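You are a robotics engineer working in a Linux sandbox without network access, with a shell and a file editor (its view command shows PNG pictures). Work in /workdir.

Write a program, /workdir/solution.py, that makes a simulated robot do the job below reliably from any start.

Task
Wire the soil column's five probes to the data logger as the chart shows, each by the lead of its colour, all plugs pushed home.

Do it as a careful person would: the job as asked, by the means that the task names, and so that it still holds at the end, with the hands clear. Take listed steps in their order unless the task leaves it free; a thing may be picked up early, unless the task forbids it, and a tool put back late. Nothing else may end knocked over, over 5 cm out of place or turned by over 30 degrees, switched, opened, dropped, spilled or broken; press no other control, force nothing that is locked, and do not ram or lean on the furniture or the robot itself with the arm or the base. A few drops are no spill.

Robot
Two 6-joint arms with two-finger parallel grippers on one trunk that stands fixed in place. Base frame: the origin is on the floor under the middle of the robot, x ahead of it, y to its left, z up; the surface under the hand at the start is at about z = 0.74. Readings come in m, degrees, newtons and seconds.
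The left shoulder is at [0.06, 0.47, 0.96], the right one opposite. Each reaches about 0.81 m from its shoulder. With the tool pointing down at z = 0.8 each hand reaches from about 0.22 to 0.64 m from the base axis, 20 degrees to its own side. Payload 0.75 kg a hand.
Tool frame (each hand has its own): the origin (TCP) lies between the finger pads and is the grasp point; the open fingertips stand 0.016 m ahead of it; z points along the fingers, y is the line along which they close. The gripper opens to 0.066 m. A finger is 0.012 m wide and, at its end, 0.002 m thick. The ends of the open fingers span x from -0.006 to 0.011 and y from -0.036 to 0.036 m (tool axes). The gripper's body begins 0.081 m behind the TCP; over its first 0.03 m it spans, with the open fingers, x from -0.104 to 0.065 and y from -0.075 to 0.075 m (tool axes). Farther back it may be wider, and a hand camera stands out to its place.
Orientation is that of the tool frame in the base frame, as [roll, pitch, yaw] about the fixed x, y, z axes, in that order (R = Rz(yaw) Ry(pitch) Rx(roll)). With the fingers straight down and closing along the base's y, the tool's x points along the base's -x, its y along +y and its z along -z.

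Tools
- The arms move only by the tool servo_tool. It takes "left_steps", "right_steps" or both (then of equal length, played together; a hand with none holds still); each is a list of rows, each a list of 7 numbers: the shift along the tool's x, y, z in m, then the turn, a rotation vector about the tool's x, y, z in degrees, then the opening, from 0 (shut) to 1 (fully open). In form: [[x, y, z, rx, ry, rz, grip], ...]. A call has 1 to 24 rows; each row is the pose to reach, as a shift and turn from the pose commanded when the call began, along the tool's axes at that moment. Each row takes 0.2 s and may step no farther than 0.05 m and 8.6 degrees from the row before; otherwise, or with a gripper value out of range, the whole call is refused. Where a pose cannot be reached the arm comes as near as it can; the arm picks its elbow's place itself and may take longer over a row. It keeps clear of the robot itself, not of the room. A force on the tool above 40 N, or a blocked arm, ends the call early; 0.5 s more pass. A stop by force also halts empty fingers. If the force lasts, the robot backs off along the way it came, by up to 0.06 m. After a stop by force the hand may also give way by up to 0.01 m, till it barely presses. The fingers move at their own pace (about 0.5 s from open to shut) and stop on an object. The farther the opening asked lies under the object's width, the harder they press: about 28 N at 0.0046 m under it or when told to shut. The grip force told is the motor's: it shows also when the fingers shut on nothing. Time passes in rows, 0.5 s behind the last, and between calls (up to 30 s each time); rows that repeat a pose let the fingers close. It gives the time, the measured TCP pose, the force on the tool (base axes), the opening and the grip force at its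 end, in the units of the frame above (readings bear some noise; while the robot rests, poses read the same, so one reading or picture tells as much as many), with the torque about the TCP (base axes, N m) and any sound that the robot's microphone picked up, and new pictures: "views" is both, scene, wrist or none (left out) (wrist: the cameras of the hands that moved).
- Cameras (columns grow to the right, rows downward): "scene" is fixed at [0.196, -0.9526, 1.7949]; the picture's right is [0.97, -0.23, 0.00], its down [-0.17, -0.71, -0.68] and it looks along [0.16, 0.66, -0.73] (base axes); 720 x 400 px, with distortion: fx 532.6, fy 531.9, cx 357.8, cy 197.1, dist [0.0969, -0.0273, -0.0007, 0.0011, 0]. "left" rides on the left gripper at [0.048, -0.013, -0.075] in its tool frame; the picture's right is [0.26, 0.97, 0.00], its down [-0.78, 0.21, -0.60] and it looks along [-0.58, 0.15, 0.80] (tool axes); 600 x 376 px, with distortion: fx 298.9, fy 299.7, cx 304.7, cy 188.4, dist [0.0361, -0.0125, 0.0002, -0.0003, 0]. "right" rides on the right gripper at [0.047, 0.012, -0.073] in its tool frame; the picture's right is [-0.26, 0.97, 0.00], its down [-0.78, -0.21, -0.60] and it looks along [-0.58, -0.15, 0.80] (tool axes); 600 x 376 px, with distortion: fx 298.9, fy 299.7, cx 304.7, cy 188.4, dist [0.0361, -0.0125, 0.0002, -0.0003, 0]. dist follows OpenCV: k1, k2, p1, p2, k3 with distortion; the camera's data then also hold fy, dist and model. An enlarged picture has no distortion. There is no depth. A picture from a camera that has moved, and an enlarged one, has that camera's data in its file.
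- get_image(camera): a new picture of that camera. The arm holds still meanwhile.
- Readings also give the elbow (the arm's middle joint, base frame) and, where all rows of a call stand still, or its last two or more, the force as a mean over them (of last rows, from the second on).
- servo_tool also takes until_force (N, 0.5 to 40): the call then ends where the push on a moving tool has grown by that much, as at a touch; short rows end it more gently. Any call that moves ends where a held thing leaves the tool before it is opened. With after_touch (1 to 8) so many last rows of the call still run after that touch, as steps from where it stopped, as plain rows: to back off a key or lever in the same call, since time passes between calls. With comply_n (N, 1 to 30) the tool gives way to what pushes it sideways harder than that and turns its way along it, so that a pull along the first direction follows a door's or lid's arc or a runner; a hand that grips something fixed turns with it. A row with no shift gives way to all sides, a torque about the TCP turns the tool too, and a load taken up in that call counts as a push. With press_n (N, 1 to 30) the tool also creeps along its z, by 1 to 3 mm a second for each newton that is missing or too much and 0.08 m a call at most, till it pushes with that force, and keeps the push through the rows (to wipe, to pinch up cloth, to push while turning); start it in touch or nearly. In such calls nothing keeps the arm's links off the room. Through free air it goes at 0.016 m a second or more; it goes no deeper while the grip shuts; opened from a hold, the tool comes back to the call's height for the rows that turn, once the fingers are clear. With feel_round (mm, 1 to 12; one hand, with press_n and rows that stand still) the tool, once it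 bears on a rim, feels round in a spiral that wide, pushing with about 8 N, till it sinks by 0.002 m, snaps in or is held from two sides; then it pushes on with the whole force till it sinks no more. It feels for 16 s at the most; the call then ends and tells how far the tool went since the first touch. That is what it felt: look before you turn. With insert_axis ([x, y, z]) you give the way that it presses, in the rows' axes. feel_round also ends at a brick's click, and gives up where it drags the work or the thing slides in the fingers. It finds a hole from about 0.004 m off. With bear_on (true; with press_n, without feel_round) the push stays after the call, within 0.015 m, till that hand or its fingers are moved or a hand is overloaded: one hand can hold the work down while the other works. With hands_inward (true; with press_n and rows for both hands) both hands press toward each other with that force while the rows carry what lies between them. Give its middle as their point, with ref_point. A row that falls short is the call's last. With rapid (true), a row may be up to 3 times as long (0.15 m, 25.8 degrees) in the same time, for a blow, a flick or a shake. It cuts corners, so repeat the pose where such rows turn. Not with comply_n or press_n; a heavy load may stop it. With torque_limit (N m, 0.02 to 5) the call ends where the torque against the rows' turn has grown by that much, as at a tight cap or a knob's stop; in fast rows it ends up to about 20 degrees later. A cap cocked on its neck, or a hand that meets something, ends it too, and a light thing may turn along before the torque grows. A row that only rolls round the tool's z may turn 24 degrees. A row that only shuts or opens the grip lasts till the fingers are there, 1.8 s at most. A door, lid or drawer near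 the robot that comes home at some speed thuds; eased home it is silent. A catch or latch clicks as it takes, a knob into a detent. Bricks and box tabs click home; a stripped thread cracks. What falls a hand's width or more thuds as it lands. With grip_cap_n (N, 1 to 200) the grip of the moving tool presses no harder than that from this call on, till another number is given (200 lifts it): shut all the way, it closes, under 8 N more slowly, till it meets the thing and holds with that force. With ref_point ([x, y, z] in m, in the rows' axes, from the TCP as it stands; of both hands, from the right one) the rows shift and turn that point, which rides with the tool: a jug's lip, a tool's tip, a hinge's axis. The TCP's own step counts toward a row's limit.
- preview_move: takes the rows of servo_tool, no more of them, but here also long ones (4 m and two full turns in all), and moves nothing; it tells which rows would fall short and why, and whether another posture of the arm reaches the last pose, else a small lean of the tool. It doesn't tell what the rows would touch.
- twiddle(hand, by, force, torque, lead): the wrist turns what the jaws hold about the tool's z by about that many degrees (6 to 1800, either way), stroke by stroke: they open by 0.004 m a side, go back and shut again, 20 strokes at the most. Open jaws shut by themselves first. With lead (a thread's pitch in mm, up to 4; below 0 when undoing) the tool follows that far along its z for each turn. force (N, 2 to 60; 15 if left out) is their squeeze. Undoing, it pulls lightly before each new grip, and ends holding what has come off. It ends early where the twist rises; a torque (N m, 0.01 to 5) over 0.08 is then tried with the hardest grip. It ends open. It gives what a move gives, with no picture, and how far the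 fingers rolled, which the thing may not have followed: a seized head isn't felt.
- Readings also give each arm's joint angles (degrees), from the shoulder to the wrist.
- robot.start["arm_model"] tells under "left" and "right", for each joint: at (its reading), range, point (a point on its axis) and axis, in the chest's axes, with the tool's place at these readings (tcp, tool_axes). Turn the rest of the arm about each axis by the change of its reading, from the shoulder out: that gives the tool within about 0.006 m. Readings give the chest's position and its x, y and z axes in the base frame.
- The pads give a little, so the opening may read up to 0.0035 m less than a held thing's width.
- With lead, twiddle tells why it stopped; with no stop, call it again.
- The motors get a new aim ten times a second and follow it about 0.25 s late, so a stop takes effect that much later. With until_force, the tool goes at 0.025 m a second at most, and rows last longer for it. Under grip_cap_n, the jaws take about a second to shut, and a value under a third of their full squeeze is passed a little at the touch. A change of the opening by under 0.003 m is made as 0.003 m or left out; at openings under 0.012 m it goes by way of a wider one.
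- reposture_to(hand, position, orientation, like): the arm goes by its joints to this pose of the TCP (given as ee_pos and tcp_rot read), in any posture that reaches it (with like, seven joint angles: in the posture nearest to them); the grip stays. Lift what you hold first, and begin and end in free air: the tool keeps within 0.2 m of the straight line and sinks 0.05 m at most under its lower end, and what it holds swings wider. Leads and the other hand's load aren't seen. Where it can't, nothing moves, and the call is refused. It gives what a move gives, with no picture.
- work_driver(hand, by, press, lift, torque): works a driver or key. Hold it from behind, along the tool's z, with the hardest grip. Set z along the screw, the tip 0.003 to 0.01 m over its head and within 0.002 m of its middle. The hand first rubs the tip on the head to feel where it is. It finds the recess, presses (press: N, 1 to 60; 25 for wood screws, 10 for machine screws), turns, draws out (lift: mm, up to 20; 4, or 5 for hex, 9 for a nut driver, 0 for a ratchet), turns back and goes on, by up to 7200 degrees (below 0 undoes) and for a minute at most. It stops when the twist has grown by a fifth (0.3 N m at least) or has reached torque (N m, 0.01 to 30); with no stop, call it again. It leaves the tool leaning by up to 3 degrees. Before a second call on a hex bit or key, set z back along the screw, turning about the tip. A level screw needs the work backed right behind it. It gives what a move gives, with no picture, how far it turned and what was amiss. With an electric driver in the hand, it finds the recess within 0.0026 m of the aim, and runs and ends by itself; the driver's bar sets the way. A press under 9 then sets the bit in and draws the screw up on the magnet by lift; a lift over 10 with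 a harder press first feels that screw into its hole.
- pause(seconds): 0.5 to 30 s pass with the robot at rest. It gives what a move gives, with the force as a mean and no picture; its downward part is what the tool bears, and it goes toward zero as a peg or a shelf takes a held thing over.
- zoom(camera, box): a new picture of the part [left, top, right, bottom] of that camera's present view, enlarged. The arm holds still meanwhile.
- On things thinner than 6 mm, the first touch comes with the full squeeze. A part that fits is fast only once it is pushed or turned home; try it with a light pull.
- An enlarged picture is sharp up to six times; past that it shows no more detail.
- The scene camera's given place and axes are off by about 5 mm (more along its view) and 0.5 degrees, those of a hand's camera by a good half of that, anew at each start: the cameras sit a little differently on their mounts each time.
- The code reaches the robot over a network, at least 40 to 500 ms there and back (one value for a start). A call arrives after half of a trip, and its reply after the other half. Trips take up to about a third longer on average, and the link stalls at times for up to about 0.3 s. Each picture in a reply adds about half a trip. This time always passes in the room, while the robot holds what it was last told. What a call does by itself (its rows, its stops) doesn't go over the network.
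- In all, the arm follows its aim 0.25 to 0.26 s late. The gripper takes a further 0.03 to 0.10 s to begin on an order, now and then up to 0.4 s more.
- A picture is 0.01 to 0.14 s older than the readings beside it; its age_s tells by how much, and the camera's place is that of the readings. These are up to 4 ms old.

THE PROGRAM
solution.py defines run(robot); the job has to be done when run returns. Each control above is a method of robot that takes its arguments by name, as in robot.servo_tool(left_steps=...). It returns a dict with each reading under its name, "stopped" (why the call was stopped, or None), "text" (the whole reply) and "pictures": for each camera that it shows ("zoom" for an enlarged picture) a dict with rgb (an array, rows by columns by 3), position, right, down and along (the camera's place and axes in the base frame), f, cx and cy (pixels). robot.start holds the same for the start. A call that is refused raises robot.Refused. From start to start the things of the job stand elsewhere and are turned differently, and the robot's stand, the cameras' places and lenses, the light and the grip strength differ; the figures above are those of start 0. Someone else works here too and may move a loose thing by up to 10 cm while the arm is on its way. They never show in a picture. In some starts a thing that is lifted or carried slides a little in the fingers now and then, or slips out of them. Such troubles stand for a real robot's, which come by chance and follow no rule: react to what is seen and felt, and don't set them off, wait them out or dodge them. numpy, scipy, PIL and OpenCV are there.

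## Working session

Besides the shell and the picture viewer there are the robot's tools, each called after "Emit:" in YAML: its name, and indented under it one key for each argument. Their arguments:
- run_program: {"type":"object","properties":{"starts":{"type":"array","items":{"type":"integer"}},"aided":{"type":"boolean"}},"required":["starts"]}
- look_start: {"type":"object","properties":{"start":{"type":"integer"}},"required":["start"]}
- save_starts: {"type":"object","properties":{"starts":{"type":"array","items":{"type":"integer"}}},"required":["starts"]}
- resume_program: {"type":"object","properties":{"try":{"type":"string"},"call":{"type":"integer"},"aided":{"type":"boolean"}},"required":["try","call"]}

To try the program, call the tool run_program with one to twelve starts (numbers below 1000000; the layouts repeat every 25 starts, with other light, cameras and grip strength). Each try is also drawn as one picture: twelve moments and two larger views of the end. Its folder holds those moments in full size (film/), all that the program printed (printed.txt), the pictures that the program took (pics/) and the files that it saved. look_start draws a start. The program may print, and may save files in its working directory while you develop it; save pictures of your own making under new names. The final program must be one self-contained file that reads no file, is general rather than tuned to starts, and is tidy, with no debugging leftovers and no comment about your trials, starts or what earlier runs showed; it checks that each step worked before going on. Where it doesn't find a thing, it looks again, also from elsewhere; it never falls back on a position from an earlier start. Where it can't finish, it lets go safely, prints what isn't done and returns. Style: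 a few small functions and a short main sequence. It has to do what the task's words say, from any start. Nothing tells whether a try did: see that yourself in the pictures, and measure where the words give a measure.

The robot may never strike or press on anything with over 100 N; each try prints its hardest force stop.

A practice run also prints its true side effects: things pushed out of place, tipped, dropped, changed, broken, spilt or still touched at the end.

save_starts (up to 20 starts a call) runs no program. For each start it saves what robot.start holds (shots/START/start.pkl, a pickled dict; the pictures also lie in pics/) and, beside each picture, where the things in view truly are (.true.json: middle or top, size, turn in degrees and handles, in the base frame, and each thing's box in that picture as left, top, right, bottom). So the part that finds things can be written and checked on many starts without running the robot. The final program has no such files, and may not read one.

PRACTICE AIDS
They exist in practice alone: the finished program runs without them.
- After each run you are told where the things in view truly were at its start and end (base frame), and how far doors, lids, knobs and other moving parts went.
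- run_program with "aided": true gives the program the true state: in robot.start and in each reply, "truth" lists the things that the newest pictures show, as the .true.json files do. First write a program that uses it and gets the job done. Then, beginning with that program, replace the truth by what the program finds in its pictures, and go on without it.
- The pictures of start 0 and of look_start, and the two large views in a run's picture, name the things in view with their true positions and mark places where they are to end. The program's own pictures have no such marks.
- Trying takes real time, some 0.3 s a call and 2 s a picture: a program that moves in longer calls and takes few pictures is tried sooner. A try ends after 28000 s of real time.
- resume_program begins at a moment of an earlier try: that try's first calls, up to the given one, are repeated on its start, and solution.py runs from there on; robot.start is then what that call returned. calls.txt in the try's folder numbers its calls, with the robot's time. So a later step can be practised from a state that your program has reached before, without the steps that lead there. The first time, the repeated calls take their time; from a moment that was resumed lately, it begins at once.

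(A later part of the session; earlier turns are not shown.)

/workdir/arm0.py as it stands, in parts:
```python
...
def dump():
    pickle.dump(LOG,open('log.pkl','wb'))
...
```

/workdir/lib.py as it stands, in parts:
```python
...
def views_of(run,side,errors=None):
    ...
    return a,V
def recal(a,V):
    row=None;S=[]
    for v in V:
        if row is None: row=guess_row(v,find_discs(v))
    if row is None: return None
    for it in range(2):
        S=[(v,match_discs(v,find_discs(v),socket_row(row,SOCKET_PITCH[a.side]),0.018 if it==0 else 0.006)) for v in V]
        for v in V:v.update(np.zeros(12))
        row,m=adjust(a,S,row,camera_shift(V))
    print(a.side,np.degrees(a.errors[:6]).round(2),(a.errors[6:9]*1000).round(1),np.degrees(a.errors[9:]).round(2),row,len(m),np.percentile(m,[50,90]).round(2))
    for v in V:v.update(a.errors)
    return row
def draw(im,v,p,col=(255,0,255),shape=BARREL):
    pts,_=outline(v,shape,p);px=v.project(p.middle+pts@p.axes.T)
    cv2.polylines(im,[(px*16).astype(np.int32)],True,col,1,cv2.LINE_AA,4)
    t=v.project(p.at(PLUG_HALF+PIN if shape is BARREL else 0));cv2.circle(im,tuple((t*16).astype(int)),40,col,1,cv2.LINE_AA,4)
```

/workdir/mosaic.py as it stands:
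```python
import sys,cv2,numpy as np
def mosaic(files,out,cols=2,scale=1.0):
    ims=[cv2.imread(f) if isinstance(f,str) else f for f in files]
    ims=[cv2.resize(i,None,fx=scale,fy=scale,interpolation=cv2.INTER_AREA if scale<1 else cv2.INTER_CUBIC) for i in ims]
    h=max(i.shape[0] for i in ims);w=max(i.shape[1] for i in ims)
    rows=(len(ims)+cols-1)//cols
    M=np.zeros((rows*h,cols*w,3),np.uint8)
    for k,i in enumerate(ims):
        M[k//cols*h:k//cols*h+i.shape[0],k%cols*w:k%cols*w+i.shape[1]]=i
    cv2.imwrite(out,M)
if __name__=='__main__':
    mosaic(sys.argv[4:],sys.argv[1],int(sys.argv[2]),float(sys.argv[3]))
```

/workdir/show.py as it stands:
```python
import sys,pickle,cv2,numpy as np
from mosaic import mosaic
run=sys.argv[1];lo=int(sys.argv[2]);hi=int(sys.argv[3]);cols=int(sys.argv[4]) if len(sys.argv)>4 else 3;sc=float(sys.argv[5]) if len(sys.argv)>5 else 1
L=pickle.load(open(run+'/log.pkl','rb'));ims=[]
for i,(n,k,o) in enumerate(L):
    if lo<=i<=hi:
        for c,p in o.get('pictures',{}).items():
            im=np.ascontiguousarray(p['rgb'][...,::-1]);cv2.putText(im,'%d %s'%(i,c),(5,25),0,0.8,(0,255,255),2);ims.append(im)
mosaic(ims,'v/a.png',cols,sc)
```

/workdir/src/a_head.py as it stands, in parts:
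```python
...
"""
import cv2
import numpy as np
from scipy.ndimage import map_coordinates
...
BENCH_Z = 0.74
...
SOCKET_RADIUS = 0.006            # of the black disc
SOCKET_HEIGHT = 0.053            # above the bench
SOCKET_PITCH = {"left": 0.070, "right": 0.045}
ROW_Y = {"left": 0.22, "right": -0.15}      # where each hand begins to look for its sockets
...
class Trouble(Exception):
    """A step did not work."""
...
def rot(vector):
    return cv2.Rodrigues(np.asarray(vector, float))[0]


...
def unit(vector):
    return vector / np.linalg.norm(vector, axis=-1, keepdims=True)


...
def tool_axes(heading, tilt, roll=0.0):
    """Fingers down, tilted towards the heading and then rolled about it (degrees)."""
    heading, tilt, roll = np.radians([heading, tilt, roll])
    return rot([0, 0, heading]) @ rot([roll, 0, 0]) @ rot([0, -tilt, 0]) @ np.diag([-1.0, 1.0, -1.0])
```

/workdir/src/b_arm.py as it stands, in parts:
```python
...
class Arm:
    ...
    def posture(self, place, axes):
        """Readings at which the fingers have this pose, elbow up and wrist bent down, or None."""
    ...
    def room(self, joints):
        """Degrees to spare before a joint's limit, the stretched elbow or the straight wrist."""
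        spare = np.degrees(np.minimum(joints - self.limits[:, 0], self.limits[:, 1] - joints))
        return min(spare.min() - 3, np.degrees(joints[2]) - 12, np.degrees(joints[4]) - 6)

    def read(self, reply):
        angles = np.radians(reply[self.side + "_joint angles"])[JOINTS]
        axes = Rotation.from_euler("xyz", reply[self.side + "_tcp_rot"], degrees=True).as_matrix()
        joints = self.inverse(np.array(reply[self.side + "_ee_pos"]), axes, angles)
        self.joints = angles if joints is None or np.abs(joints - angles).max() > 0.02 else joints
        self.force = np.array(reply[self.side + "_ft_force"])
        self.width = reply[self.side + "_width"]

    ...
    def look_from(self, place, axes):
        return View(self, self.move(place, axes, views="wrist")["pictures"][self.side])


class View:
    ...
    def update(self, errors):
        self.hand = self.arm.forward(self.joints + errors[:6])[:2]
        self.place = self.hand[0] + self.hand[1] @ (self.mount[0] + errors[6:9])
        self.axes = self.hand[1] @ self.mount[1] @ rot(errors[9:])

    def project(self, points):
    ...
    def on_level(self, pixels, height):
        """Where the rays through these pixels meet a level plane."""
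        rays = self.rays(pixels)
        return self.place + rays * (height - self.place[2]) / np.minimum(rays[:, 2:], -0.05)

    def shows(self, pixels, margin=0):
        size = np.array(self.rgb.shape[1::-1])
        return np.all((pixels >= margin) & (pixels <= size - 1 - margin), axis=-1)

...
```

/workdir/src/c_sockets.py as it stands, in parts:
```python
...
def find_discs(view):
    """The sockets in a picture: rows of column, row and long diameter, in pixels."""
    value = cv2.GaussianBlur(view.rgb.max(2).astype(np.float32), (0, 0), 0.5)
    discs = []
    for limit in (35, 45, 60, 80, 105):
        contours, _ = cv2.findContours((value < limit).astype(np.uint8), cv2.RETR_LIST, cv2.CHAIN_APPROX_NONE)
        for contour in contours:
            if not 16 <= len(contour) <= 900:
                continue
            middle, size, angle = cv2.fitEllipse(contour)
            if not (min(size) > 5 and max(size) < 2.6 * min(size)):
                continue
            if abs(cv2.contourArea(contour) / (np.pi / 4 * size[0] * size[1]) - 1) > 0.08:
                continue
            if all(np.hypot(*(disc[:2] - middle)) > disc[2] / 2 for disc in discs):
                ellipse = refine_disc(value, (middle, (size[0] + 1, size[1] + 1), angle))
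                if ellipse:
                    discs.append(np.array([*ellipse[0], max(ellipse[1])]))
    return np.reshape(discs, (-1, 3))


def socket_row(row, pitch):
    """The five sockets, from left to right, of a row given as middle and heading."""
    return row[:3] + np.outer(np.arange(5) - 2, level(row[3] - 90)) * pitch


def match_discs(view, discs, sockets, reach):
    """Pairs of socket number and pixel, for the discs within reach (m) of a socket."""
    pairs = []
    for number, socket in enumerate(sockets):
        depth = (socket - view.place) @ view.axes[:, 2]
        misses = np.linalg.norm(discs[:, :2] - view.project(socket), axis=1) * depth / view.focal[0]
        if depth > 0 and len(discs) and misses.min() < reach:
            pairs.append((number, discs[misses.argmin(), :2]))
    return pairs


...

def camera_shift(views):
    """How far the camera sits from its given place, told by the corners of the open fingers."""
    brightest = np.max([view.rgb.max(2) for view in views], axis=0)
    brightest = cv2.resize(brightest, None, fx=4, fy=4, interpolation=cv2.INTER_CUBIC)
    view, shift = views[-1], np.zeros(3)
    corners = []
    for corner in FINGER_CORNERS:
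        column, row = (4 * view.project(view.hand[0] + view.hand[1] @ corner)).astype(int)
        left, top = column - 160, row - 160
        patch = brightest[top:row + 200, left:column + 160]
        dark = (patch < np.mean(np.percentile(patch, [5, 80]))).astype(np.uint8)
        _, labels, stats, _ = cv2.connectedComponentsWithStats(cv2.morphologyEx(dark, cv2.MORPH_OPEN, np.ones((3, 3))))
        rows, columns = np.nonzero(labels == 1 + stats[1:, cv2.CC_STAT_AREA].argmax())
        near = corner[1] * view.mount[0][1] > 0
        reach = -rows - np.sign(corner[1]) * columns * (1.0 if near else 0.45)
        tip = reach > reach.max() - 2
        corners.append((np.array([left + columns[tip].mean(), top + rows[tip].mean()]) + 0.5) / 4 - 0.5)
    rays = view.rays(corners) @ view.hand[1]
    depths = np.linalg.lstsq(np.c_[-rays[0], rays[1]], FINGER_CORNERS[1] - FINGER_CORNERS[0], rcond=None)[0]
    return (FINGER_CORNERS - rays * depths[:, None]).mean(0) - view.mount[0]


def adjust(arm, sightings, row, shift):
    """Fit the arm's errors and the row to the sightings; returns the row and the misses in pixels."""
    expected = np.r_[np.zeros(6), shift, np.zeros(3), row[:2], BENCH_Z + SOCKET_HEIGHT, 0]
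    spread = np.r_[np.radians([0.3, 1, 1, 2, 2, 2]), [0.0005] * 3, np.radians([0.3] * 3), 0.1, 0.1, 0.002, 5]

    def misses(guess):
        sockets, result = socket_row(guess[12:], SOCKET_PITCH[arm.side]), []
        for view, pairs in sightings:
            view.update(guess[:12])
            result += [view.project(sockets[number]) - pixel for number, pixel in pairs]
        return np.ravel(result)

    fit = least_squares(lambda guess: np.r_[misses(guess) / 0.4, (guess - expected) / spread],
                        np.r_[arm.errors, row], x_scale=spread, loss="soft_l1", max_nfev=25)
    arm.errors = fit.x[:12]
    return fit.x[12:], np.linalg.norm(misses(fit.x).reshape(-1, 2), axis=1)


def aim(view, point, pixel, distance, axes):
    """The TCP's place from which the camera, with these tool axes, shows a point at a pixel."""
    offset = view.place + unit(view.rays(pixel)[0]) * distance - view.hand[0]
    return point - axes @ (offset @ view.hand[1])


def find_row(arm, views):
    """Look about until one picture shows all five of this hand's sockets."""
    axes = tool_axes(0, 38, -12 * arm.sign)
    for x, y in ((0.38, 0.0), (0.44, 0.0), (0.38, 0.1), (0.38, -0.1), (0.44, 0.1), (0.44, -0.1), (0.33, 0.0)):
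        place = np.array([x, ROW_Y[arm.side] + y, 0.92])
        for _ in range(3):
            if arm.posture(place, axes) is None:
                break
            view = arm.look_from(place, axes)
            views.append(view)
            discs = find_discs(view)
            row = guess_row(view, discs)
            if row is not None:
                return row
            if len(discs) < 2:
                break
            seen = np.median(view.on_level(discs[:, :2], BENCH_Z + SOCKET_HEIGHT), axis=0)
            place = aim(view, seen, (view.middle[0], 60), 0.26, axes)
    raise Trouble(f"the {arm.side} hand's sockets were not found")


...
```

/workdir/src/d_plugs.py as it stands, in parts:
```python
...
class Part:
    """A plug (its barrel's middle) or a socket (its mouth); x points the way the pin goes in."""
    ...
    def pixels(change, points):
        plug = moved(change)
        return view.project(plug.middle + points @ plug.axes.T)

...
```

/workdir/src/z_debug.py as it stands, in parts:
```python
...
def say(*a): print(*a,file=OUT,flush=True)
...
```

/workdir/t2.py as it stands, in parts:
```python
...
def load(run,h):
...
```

View /workdir/v/a.png

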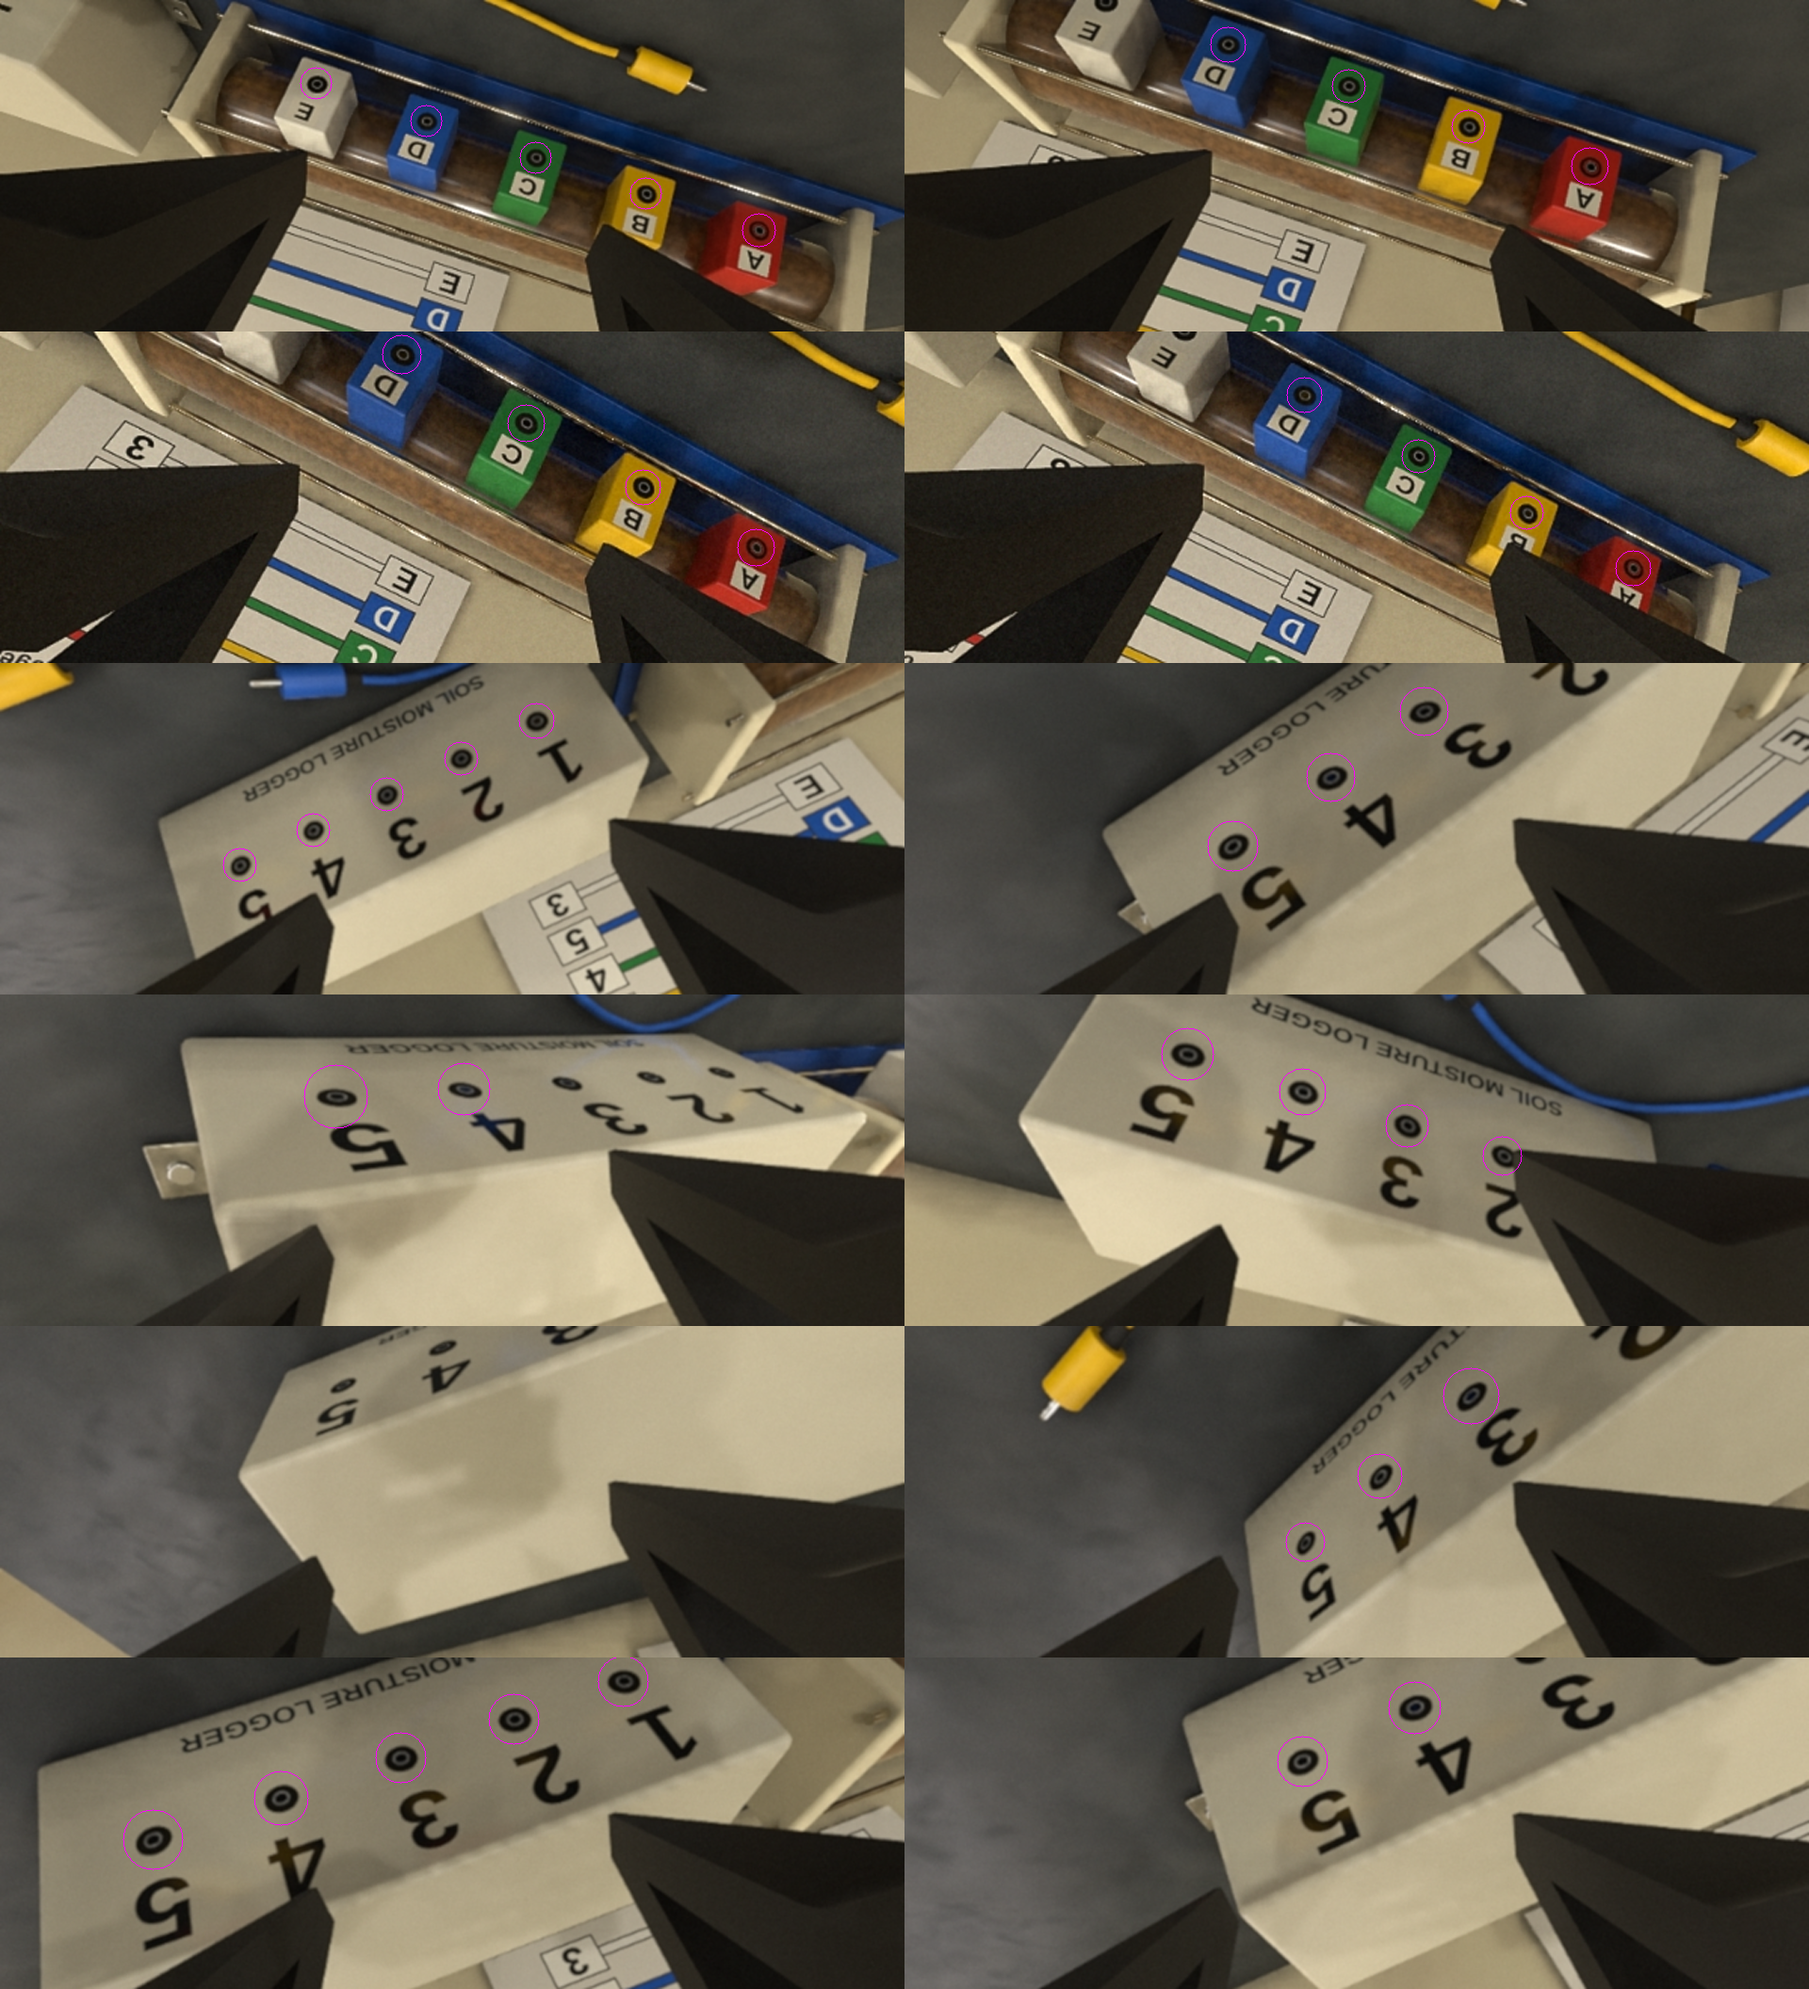

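```bash
cd /workdir; ls shots | head -30; python3 - <<'E'
import json,glob
for s in (0,1,8,11,19,21):
    f=sorted(glob.glob(f'shots/{s}/pics/*scene*.true.json')+glob.glob(f'shots/{s}/*scene*.true.json'))
    T=json.load(open(f[0]))
    T=T if isinstance(T,list) else T.get('things',T)
    print(s,[(t['name'],t.get('centre',t.get('top')),t.get('turn', t.get('yaw'))) for t in T if 'plug' not in t['name'] and 'lead' not in t['name']])
print(T[0])
E
```

```text
0
1
10
11
12
13
14
15
16
17
18
19
2
20
21
22
23
24
3
4
5
6
7
8
9
0 []
1 []
8 []
11 []
19 []
21 []
{'name': 'red lead', 'centre': [0.449, 0.033, 0.743], 'corners': [[0.432, 0.372, 0.747], [0.466, -0.307, 0.747], [0.466, -0.307, 0.747], [0.432, 0.372, 0.747]], 'top_z': 0.748, 'box': [321, 201, 440, 330]}
```

```bash
cd /workdir; cat > t17.py <<'E'
from lib import *
import copy
for side,run in (('left','runs/014_start1'),('right','runs/014_start1')):
    a,V=views_of(run,side);V=[v for v in V if not v.zoom]
    mask=np.max([v.rgb.max(2) for v in V],0)<70
    mask=cv2.dilate(mask.astype(np.uint8),np.ones((21,21)))>0
    v0=V[1];pitch=SOCKET_PITCH[side]
    def test(h,t,r,d,shift,px,row):
        axes=tool_axes(h*a.sign,t,r*a.sign)
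        place=aim(v0,row[:3]+[0,shift*pitch*a.sign,0],px,d,axes)
        q=a.posture(place,axes)
        if q is None: return 'X'
        v=copy.copy(v0);v.joints=q;v.update(np.zeros(12))
        S=socket_row(row,pitch);p=v.project(S);ok=v.shows(p,12)
        ok[ok]&=~mask[p[ok,1].astype(int),p[ok,0].astype(int)]
        inc=np.degrees(np.arccos(unit(S-v.place)[:,0]))
        return '%d/%d room%3d inc%2d slope%3d dx%4d z%4d'%((ok&(inc<62)).sum(),ok.sum(),a.room(q),inc[2],np.degrees(np.arctan2(*(p[0]-p[4])[::-1])),1000*(row[0]-place[0]),1000*place[2])
    rows=[np.array([0.535,0.19,0.793,0]),np.array([0.6,0.32,0.793,0])] if side=='left' else [np.array([0.535,-0.24,0.793,0]),np.array([0.59,-0.1,0.793,0])]
    print(side)
    for c in [(0,38,-12,.27,0,60),(-10,38,-12,.27,0,60),(-15,35,-12,.27,0,60),(-15,35,-5,.27,0,60),(-15,30,-20,.27,0,60),(0,25,-30,.22,0,70),(-25,28,-25,.22,0,70),(-30,25,15,.22,0,70),(25,25,-10,.22,0,70),
              (0,0,0,.22,1,240),(0,0,0,.22,-1,240),(0,15,-10,.2,-1,220),(0,15,-10,.2,1,220),(-30,0,0,.22,0,240),(30,0,0,.22,0,240),(0,-12,0,.24,0,290),(0,5,-25,.22,0,240),(0,5,20,.22,0,240)]:
        print(c,'  |  '.join(test(*c[:5],(v0.middle[0]-(0 if c[5]<100 else 25*a.sign),c[5]),row) for row in rows))
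E
python3 t17.py
```

```text
left
(0, 38, -12, 0.27, 0, 60) 4/4 room 20 inc39 slope 25 dx 125 z 930  |  4/4 room  8 inc39 slope 25 dx 125 z 930
(-10, 38, -12, 0.27, 0, 60) 4/4 room 10 inc41 slope 18 dx 119 z 930  |  4/4 room 12 inc41 slope 18 dx 119 z 930
(-15, 35, -12, 0.27, 0, 60) 5/5 room 14 inc45 slope 14 dx 107 z 936  |  5/5 room 22 inc45 slope 14 dx 107 z 936
(-15, 35, -5, 0.27, 0, 60) 5/5 room 19 inc44 slope  8 dx 112 z 938  |  5/5 room 18 inc44 slope  8 dx 112 z 938
(-15, 30, -20, 0.27, 0, 60) 5/5 room 23 inc52 slope 18 dx  88 z 940  |  5/5 room 36 inc52 slope 18 dx  88 z 940
(0, 25, -30, 0.22, 0, 70) 3/3 room 15 inc50 slope 36 dx  65 z 899  |  3/3 room 31 inc50 slope 36 dx  65 z 899
(-25, 28, -25, 0.22, 0, 70) 3/5 room 32 inc59 slope 11 dx  44 z 900  |  3/5 room 41 inc59 slope 11 dx  44 z 900
(-30, 25, 15, 0.22, 0, 70) 2/2 room 36 inc46 slope-19 dx  73 z 909  |  2/2 room 28 inc46 slope-19 dx  73 z 909
(25, 25, -10, 0.22, 0, 70) 2/2 room 43 inc52 slope 42 dx  66 z 912  |  2/2 room 34 inc52 slope 42 dx  66 z 912
(0, 0, 0, 0.22, 1, 240) 3/3 room 45 inc45 slope 10 dx 110 z 869  |  3/3 room 43 inc45 slope 10 dx 110 z 869
(0, 0, 0, 0.22, -1, 240) 3/3 room 29 inc48 slope 10 dx 110 z 869  |  3/3 room 34 inc48 slope 10 dx 110 z 869
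(0, 15, -10, 0.2, -1, 220) 2/2 room 33 inc37 slope 19 dx 102 z 840  |  2/2 room 30 inc37 slope 19 dx 102 z 840
(0, 15, -10, 0.2, 1, 220) 2/2 room 24 inc37 slope 19 dx 102 z 840  |  2/2 room 28 inc37 slope 19 dx 102 z 840
(-30, 0, 0, 0.22, 0, 240) 3/3 room 42 inc47 slope-11 dx 100 z 869  |  3/3 room 41 inc47 slope-11 dx 100 z 869
(30, 0, 0, 0.22, 0, 240) 3/4 room 29 inc55 slope 33 dx  90 z 869  |  3/4 room 32 inc55 slope 33 dx  90 z 869
(0, -12, 0, 0.24, 0, 290) 3/3 room 35 inc47 slope  8 dx 131 z 883  |  3/3 room 36 inc47 slope  8 dx 131 z 883
(0, 5, -25, 0.22, 0, 240) 3/3 room 33 inc39 slope 30 dx 116 z 857  |  3/3 room 43 inc39 slope 30 dx 116 z 857
(0, 5, 20, 0.22, 0, 240) 4/4 room 27 inc39 slope -6 dx 116 z 851  |  4/4 room 34 inc39 slope -6 dx 116 z 851
right
(0, 38, -12, 0.27, 0, 60) 4/4 room 15 inc38 slope-25 dx 125 z 930  |  4/4 room 27 inc38 slope-25 dx 125 z 930
(-10, 38, -12, 0.27, 0, 60) 5/5 room  7 inc41 slope-19 dx 119 z 930  |  5/5 room 18 inc41 slope-19 dx 119 z 930
(-15, 35, -12, 0.27, 0, 60) 5/5 room 14 inc45 slope-14 dx 107 z 936  |  5/5 room 20 inc45 slope-14 dx 107 z 936
(-15, 35, -5, 0.27, 0, 60) 5/5 room 16 inc44 slope -8 dx 111 z 938  |  5/5 room 27 inc44 slope -8 dx 111 z 938
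(-15, 30, -20, 0.27, 0, 60) 5/5 room 26 inc52 slope-18 dx  88 z 940  |  5/5 room 25 inc52 slope-18 dx  88 z 940
(0, 25, -30, 0.22, 0, 70) 3/3 room 19 inc50 slope-36 dx  65 z 899  |  3/3 room 18 inc50 slope-36 dx  65 z 899
(-25, 28, -25, 0.22, 0, 70) 3/5 room 36 inc59 slope-11 dx  44 z 900  |  3/5 room 34 inc59 slope-11 dx  44 z 900
(-30, 25, 15, 0.22, 0, 70) 4/4 room 31 inc46 slope 19 dx  72 z 909  |  4/4 room 30 inc46 slope 19 dx  72 z 909
(25, 25, -10, 0.22, 0, 70) 4/4 room 38 inc52 slope-42 dx  67 z 912  |  4/4 room 25 inc52 slope-42 dx  67 z 912
(0, 0, 0, 0.22, 1, 240) 3/3 room 47 inc44 slope-10 dx 110 z 869  |  3/3 room 24 inc44 slope-10 dx 110 z 869
(0, 0, 0, 0.22, -1, 240) 4/4 room 39 inc46 slope-10 dx 110 z 869  |  X
(0, 15, -10, 0.2, -1, 220) 3/3 room 27 inc34 slope-19 dx 102 z 840  |  3/3 room 22 inc34 slope-19 dx 102 z 840
(0, 15, -10, 0.2, 1, 220) 3/3 room 23 inc34 slope-19 dx 102 z 840  |  3/3 room 33 inc34 slope-19 dx 102 z 840
(-30, 0, 0, 0.22, 0, 240) 4/4 room 46 inc47 slope 10 dx 100 z 869  |  4/4 room 24 inc47 slope 10 dx 100 z 869
(30, 0, 0, 0.22, 0, 240) 3/4 room 35 inc55 slope-33 dx  90 z 869  |  X
(0, -12, 0, 0.24, 0, 290) 5/5 room 40 inc47 slope -8 dx 130 z 883  |  5/5 room  7 inc47 slope -8 dx 130 z 883
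(0, 5, -25, 0.22, 0, 240) 4/4 room 34 inc39 slope-30 dx 116 z 857  |  4/4 room 33 inc39 slope-30 dx 116 z 857
(0, 5, 20, 0.22, 0, 240) 4/4 room 34 inc39 slope  6 dx 116 z 852  |  X
```

```bash
cd /workdir; python3 - <<'E'
import re
s=open('src/c_sockets.py').read()
a=s.index('def match_discs'); b=s.index('def camera_shift')
s=s[:a]+'''def match_discs(view, discs, sockets):
    """Pairs of socket number and pixel; the discs may all lie a little off to the same side."""
    expected = view.project(sockets)
    spacing = np.median(np.linalg.norm(np.diff(expected, axis=0), axis=1))
    offsets = (discs[:, None] - expected).reshape(-1, 2) / spacing
    agree = np.linalg.norm(offsets[:, None] - offsets, axis=2) < 0.2
    scores = agree.sum(1) - 3 * np.linalg.norm(offsets, axis=1)
    if not len(discs) or scores.max() < 0.3:
        return []
    return [(pair % 5, discs[pair // 5]) for pair in np.flatnonzero(agree[scores.argmax()])]


def whole_row(view, discs):
    """The five discs, from left to right, of a row that shows whole in this picture, or None."""
    length = 4 * SOCKET_PITCH[view.arm.side]
    for five in combinations(sorted(discs, key=lambda disc: -view.on_level(disc, SOCKET_Z)[0, 1]), 5):
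        rays = view.rays(five)
        ends = rays[::4] * np.linalg.lstsq(rays[::4].T, rays[2], rcond=None)[0][:, None]
        row = view.place + np.linspace(*ends, 5) * length / np.linalg.norm(ends[0] - ends[1])
        in_line = np.linalg.norm(view.project(row) - five, axis=1).max() < 2.5
        if in_line and abs(row[2, 2] - SOCKET_Z) < 0.045 and row[0, 1] - row[4, 1] > 0.9 * length:
            return five
    return None


'''+s[b:]
a=s.index('def find_row')
s=s[:a]+'''def find_row(arm):
    """Look about until one picture shows all five of this hand's sockets; returns it and their discs."""
    axes = tool_axes(-15 * arm.sign, 33, -9 * arm.sign)
    for x, y in ((0.43, 0.0), (0.48, 0.0), (0.43, 0.1), (0.43, -0.1), (0.48, 0.1), (0.48, -0.1), (0.38, 0.0)):
        place = np.array([x, ROW_Y[arm.side] + y, 0.945])
        for _ in range(3):
            if arm.posture(place, axes) is None:
                break
            view = arm.look_from(place, axes)
            discs = find_discs(view)
            five = whole_row(view, discs)
            if five is not None:
                return view, five
            if len(discs) < 2:
                break
            place = aim(view, np.median(view.on_level(discs, SOCKET_Z), axis=0), 65, 0.28, axes)
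    raise Trouble(f"the {arm.side} hand's sockets were not found")


def survey_sockets(arm):
    """Find this hand's row of sockets and calibrate the arm on it.  Returns the sockets and the pictures."""
    pitch = SOCKET_PITCH[arm.side]
    view, five = find_row(arm)
    sightings = [(view, list(enumerate(five)))]
    row, _ = adjust(arm, sightings, np.r_[view.on_level(five[2], SOCKET_Z)[0], 0], np.zeros(3))
    for heading, tilt, roll, distance, socket, pixel_row in SURVEY:
        axes = tool_axes(heading * arm.sign, tilt, roll * arm.sign)
        place = aim(view, row[:3] + [0, socket * pitch * arm.sign, 0], pixel_row, distance, axes)
        if arm.posture(place, axes) is not None:
            view = arm.look_from(place, axes)
            sightings.append((view, match_discs(view, find_discs(view), socket_row(row, pitch))))
            row, _ = adjust(arm, sightings, row, np.zeros(3))
    views = [view for view, _ in sightings]
    row, misses = adjust(arm, sightings, row, camera_shift(views), loss="cauchy")
    say(arm.side, 'cal', np.degrees(arm.errors[:6]).round(2), (arm.errors[6:9]*1000).round(1), np.degrees(arm.errors[9:]).round(2), row, len(misses), np.percentile(misses,[50,90]).round(2), [len(p) for v,p in sightings])
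    if len(misses) < 15 or np.median(misses) > 1.5:
        raise Trouble(f"the {arm.side} arm could not be calibrated")
    return [Part(place, rot([0, 0, np.radians(row[3])])) for place in socket_row(row, pitch)], views


# Heading, tilt and roll of the hand, the camera's distance, and which socket it shows in which pixel row.
SURVEY = ((-25, 28, -25, 0.23, 0, 75), (0, 25, -30, 0.22, 0, 75), (25, 25, -10, 0.22, 0, 75),
          (25, 0, 0, 0.22, 0, 240), (0, 15, -10, 0.2, 1, 220), (0, 15, -10, 0.2, -1, 220),
          (0, -10, 0, 0.24, 0, 280), (-30, 0, 0, 0.22, 0, 240), (-30, 25, 15, 0.22, 0, 70))


'''
s=s.replace('''"""The sockets in a picture: rows of column, row and long diameter, in pixels."""''','''"""The pixels at which a picture shows sockets."""''')
s=s.replace('''            if all(np.hypot(*(disc[:2] - middle)) > disc[2] / 2 for disc in discs):''','''            if all(np.hypot(*(disc - middle)) > max(size) / 2 for disc in discs):''')
s=s.replace('''discs.append(np.array([*ellipse[0], max(ellipse[1])]))
    return np.reshape(discs, (-1, 3))''','''discs.append(np.array(ellipse[0]))
    return np.reshape(discs, (-1, 2))''')
s=s.replace('def adjust(arm, sightings, row, shift):','def adjust(arm, sightings, row, shift, loss="soft_l1"):').replace('loss="soft_l1", max_nfev','loss=loss, max_nfev')
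s=s.replace('BENCH_Z + SOCKET_HEIGHT, 0]','SOCKET_Z, 0]').replace('0.1, 0.1, 0.002, 5]','0.1, 0.1, 0.002, 2]')
s=s.replace('''def aim(view, point, pixel, distance, axes):
    """The TCP's place from which the camera, with these tool axes, shows a point at a pixel."""
    offset = view.place + unit(view.rays(pixel)[0]) * distance - view.hand[0]
''','''def aim(view, point, pixel_row, distance, axes):
    """The TCP's place from which the camera, with these tool axes, shows a point in this pixel row."""
    pixel = view.middle[0] - 0.15 * (pixel_row - 70) * view.arm.sign, pixel_row
    offset = view.place + unit(view.rays(pixel)[0]) * distance - view.hand[0]
''')
s=s.replace('''    view, shift = views[-1], np.zeros(3)
    corners = []
''','''    view, corners = copy(views[-1]), []
    view.update(np.zeros(12))
''')
open('src/c_sockets.py','w').write(s)
s=open('src/a_head.py').read()
s=s.replace('SOCKET_HEIGHT = 0.053            # above the bench','SOCKET_Z = BENCH_Z + 0.053').replace('import cv2\n','from copy import copy\nfrom itertools import combinations\n\nimport cv2\n',1)
open('src/a_head.py','w').write(s)
s=open('lib.py').read()
a=s.index('def recal');b=s.index('def draw')
s=s[:a]+'''def recal(a,V,verbose=True):
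    V=[v for v in V if not v.zoom and v.width>0.06 and v.call>0]
    for k,v in enumerate(V):
        five=whole_row(v,find_discs(v))
        if five is not None:break
    else: return None
    S=[(v,list(enumerate(five)))]
    row,_=adjust(a,S,np.r_[v.on_level(five[2],SOCKET_Z)[0],0],np.zeros(3))
    for v in V[k+1:]:
        v.update(a.errors)
        S.append((v,match_discs(v,find_discs(v),socket_row(row,SOCKET_PITCH[a.side]))))
        row,_=adjust(a,S,row,np.zeros(3))
    row,m=adjust(a,S,row,camera_shift(V),'cauchy')
    if verbose:print(a.side,np.degrees(a.errors[:6]).round(2),(a.errors[6:9]*1000).round(1),np.degrees(a.errors[9:]).round(2),row,len(m),np.percentile(m,[50,90]).round(2),[len(p) for v,p in S])
    return row
'''+s[b:]
open('lib.py','w').write(s)
E
cat > t18.py <<'E'
from lib import *
for s in (1,8,10,11,19,21):
    for side in ('left','right'):
        a,V=views_of('runs/014_start%d'%s,side)
        if len(V)<4: continue
        print(s,end=' ');t=time.time()
        row=recal(a,V)
        if row is None: print('none');continue
        pickle.dump((a.errors,socket_row(row,SOCKET_PITCH[side])),open('runs/014_start%d/%s.pkl'%(s,side),'wb'))
E
python3 t18.py
python3 - <<'E'
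import pickle,cv2,numpy as np
from mosaic import mosaic
ims=[]
for s in (1,8,10,19):
    L=pickle.load(open('/workdir/runs/014_start%d/log.pkl'%s,'rb'))
    i=[i for i,e in enumerate(L) if e[0]=='zoom'][0]
    ims+=[L[i-1][2]['pictures']['left']['rgb'][...,::-1].copy(),L[i][2]['pictures']['zoom']['rgb'][...,::-1].copy()]
    print(ims[-1].shape)
mosaic(ims,'/workdir/v/a.png',4,0.8)
E
```

```text
1 left [ 0.01  0.14  0.16 -1.28 -1.61 -2.16] [ 0.4  0.7 -2.8] [ 0.   -0.01 -0.1 ] [0.5465 0.1851 0.794  0.3481] 27 [0.24 0.45] [5, 3, 0, 2, 0, 2, 4, 3, 0, 4, 3, 1, 0]
1 right [ 0.01  0.06 -0.01 -1.42  1.43  0.83] [ 0.5  1.7 -3.8] [-0.05  0.03 -0.03] [ 0.5366 -0.2448  0.7958 -0.4325] 34 [0.14 0.45] [5, 4, 0, 4, 0, 3, 5, 3, 4, 5, 1, 0]
8 left [-0.01 -0.52  0.17  1.44  3.8   0.79] [ 4.6  0.8 -0.9] [-0.23  0.31  0.14] [ 0.5759  0.226   0.7994 -0.2599] 28 [0.3  1.29] [5, 3, 0, 2, 0, 2, 4, 3, 4, 1, 2, 2, 0]
8 right [ 0.   -0.    0.11 -0.34 -0.29 -1.38] [ 3.8  0.3 -7. ] [0.06 0.01 0.02] [ 0.5907 -0.1917  0.7951 -0.0109] 28 [0.21 0.36] [5, 4, 0, 4, 4, 5, 3, 2, 1, 0, 0]
10 left [ 0.01 -0.45  0.25 -1.54  0.14  2.33] [ 2.  -1.4  0.4] [-0.07 -0.06 -0.12] [0.5904 0.2858 0.7991 0.6014] 24 [0.26 1.27] [5, 3, 0, 2, 0, 2, 4, 3, 4, 0, 0, 1, 0]
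10 right [ 0.   -0.05  0.31 -0.65  0.76  2.6 ] [ 3.4  3.  -3.4] [0.12 0.05 0.  ] [ 0.5863 -0.1423  0.7949 -0.1252] 28 [0.13 0.35] [5, 4, 0, 4, 4, 5, 3, 3, 0, 0, 0]
11 left [ 0.02  0.21  0.06 -2.33 -1.7  -4.35] [-0.3  1.1 -0.9] [-0.04  0.05  0.08] [0.5978 0.2395 0.7933 0.9331] 82 [0.37 0.72] [5, 5, 5, 4, 5, 4, 4, 4, 3, 5, 5, 4, 4, 4, 5, 5, 3, 3, 5]
19 left [ 0.01  0.82 -0.77 -3.52 -0.32  1.44] [-1.3 -1.8  2.3] [-0.08  0.2   0.1 ] [0.5948 0.2927 0.794  0.7241] 26 [1.29 3.75] [5, 3, 1, 2, 0, 2, 4, 3, 4, 0, 1, 0, 1]
19 right [-0.02 -0.21 -3.54  1.17 -3.4  -4.5 ] [ 0.8 -5.9 15.9] [ 0.03 -2.55 -0.03] [ 0.6302 -0.1348  0.808   1.0572] 24 [ 0.98 16.36] [5, 3, 2, 4, 0, 3, 5, 2]
21 left [-0.01 -0.24  0.29  2.65 -2.78 -0.75] [-3.6  2.5 -0.1] [-0.23 -0.02  0.01] [ 0.5456  0.3218  0.795  -0.3282] 64 [0.49 0.93] [5, 3, 4, 4, 3, 4, 4, 3, 1, 1, 1, 4, 3, 3, 3, 4, 3, 3, 4, 4]
(377, 600, 3)
(377, 600, 3)
(377, 600, 3)
(377, 600, 3)
```

View /workdir/v/a.png

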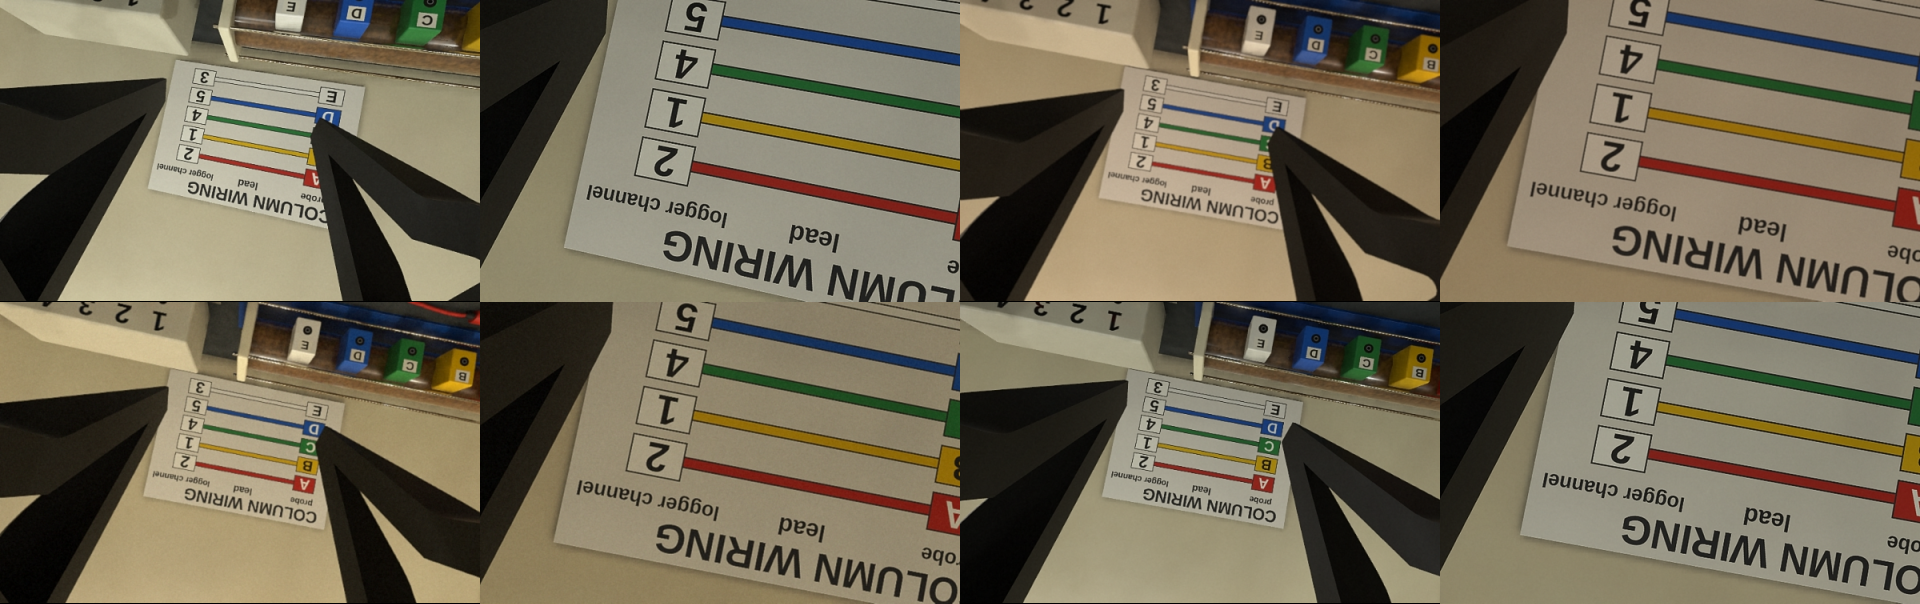

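```bash
cd /workdir; cat > t19.py <<'E'
from lib import *
a,V=views_of('runs/014_start19','right')
V=[v for v in V if v.call>=18]
S=[]
for v in V:
    d=find_discs(v)
    if len(d)==0: continue
    d=d[np.argsort(d[:,0])]
    print(v.call,d.round(0).tolist(),np.degrees(v.joints).round(0), whole_row(v,d) is not None)
    S.append((v,[(4-k,p) for k,p in enumerate(d)]))
row=np.array([0.59,-0.13,0.793,0])
row,m=adjust(a,S,row,camera_shift(V))
print(np.degrees(a.errors[:6]).round(2),(a.errors[6:9]*1000).round(1),np.degrees(a.errors[9:]).round(2),row,m.round(1))
for n in range(1,len(S)):
    a.errors=np.zeros(12)
    row,m=adjust(a,S[:n],np.array([0.59,-0.13,0.793,0]),np.zeros(3))
    v=S[n][0];v.update(a.errors)
    e=v.project(socket_row(row,0.045))
    print(n,np.degrees(a.errors[:6]).round(1),row,[(k,(p-e[k]).round(0).tolist()) for k,p in S[n][1]],np.linalg.norm(e[0]-e[1]).round(), [k for k,p in match_discs(v,find_discs(v),socket_row(row,0.045))])
E
python3 t19.py; python3 show.py runs/014_start19 18 19 2 1
```

```text
18 [[260.0, 158.0], [295.0, 142.0], [331.0, 125.0], [368.0, 107.0], [530.0, 30.0]] [ 56.   9. 117. -51.  33.  98.] False
19 [[159.0, 134.0], [208.0, 111.0], [256.0, 87.0], [306.0, 63.0], [356.0, 38.0]] [ 45.  19. 101. -38.  30.  77.] True
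20 [[218.0, 122.0], [283.0, 76.0], [345.0, 32.0]] [20. 28. 93. 36. 32. -0.] False
21 [[223.0, 68.0], [308.0, 63.0]] [ 16.  43.  63.  27.  65. -15.] False
22 [[188.0, 40.0], [264.0, 65.0], [333.0, 87.0], [397.0, 107.0]] [ 39.  34.  77. -23.  53.  18.] False
24 [[266.0, 144.0], [316.0, 100.0], [376.0, 46.0]] [ 34.  36.  68. -11.  60.  66.] False
25 [[102.0, 121.0], [186.0, 93.0], [266.0, 67.0], [341.0, 41.0], [414.0, 16.0]] [33. 32. 84. -4. 32. 31.] True
26 [[264.0, 69.0], [339.0, 33.0]] [26. 26. 93. -3. 32. 31.] False
[ 0.02  0.22 -0.02 -0.61 -3.48  1.37] [ 0.1 -0.2 -0. ] [ 0.09 -0.23 -0.07] [ 0.6034 -0.1437  0.7932 -0.5893] [ 38.4  38.8  39.4  40.2 179.5   2.7   2.2   1.9   2.    2.5   0.3   1.4   2.5   1.7   1.    1.2   1.3   1.    0.4  36.   41.6  48.9   3.8   3.    2.2   1.5   1.    3.6   3.3]
1 [-0.1  0.8  0.8  1.7 11.6  2.4] [ 0.5468 -0.2174  0.7931 10.5817] [(4, [-37.0, -19.0]), (3, [-28.0, -18.0]), (2, [-25.0, -13.0]), (1, [-31.0, -2.0]), (0, [-49.0, 16.0])] 81.0 [np.int64(4), np.int64(3), np.int64(2)]
2 [ 0.1 -2.1  0.4  6.9  8.2 -0.2] [ 0.5477 -0.197   0.7916 -4.7514] [(4, [169.0, -81.0]), (3, [147.0, -74.0]), (2, [136.0, -74.0])] 64.0 [np.int64(2), np.int64(1), np.int64(0)]
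3 [ 0.2 -0.   0.5  0.6 -1.6  9.7] [ 0.5925 -0.1381  0.7922 -7.6176] [(4, [5.0, 13.0]), (3, [4.0, 12.0])] 47.0 [np.int64(4), np.int64(3)]
4 [ 0.1  0.6 -0.8  0.3 -0.8  6.6] [ 0.5973 -0.1363  0.7929 -5.2628] [(4, [-18.0, -14.0]), (3, [-18.0, -10.0]), (2, [-18.0, -7.0]), (1, [-19.0, -5.0])] 63.0 [np.int64(3), np.int64(4), np.int64(1), np.int64(2)]
5 [ 0.   0.2 -0.1 -0.3 -2.9  0.7] [ 0.6022 -0.1429  0.7931 -0.0044] [(4, [31.0, 18.0]), (3, [36.0, 20.0]), (2, [43.0, 22.0])] 118.0 [np.int64(2), np.int64(3), np.int64(4)]
6 [ 0.   0.1 -0.   0.2 -1.5  0.2] [ 0.5945 -0.1404  0.7931 -0.083 ] [(4, [-13.0, -1.0]), (3, [-13.0, -1.0]), (2, [-13.0, -1.0]), (1, [-15.0, -1.0]), (0, [-17.0, -0.0])] 79.0 [np.int64(4), np.int64(3), np.int64(2), np.int64(1), np.int64(0)]
7 [ 0.   3.5 -6.3  2.1 -1.8 -1.5] [ 0.6269 -0.1404  0.7949 -0.6628] [(4, [-11.0, -2.0]), (3, [-10.0, -0.0])] 100.0 [np.int64(4), np.int64(3)]
```

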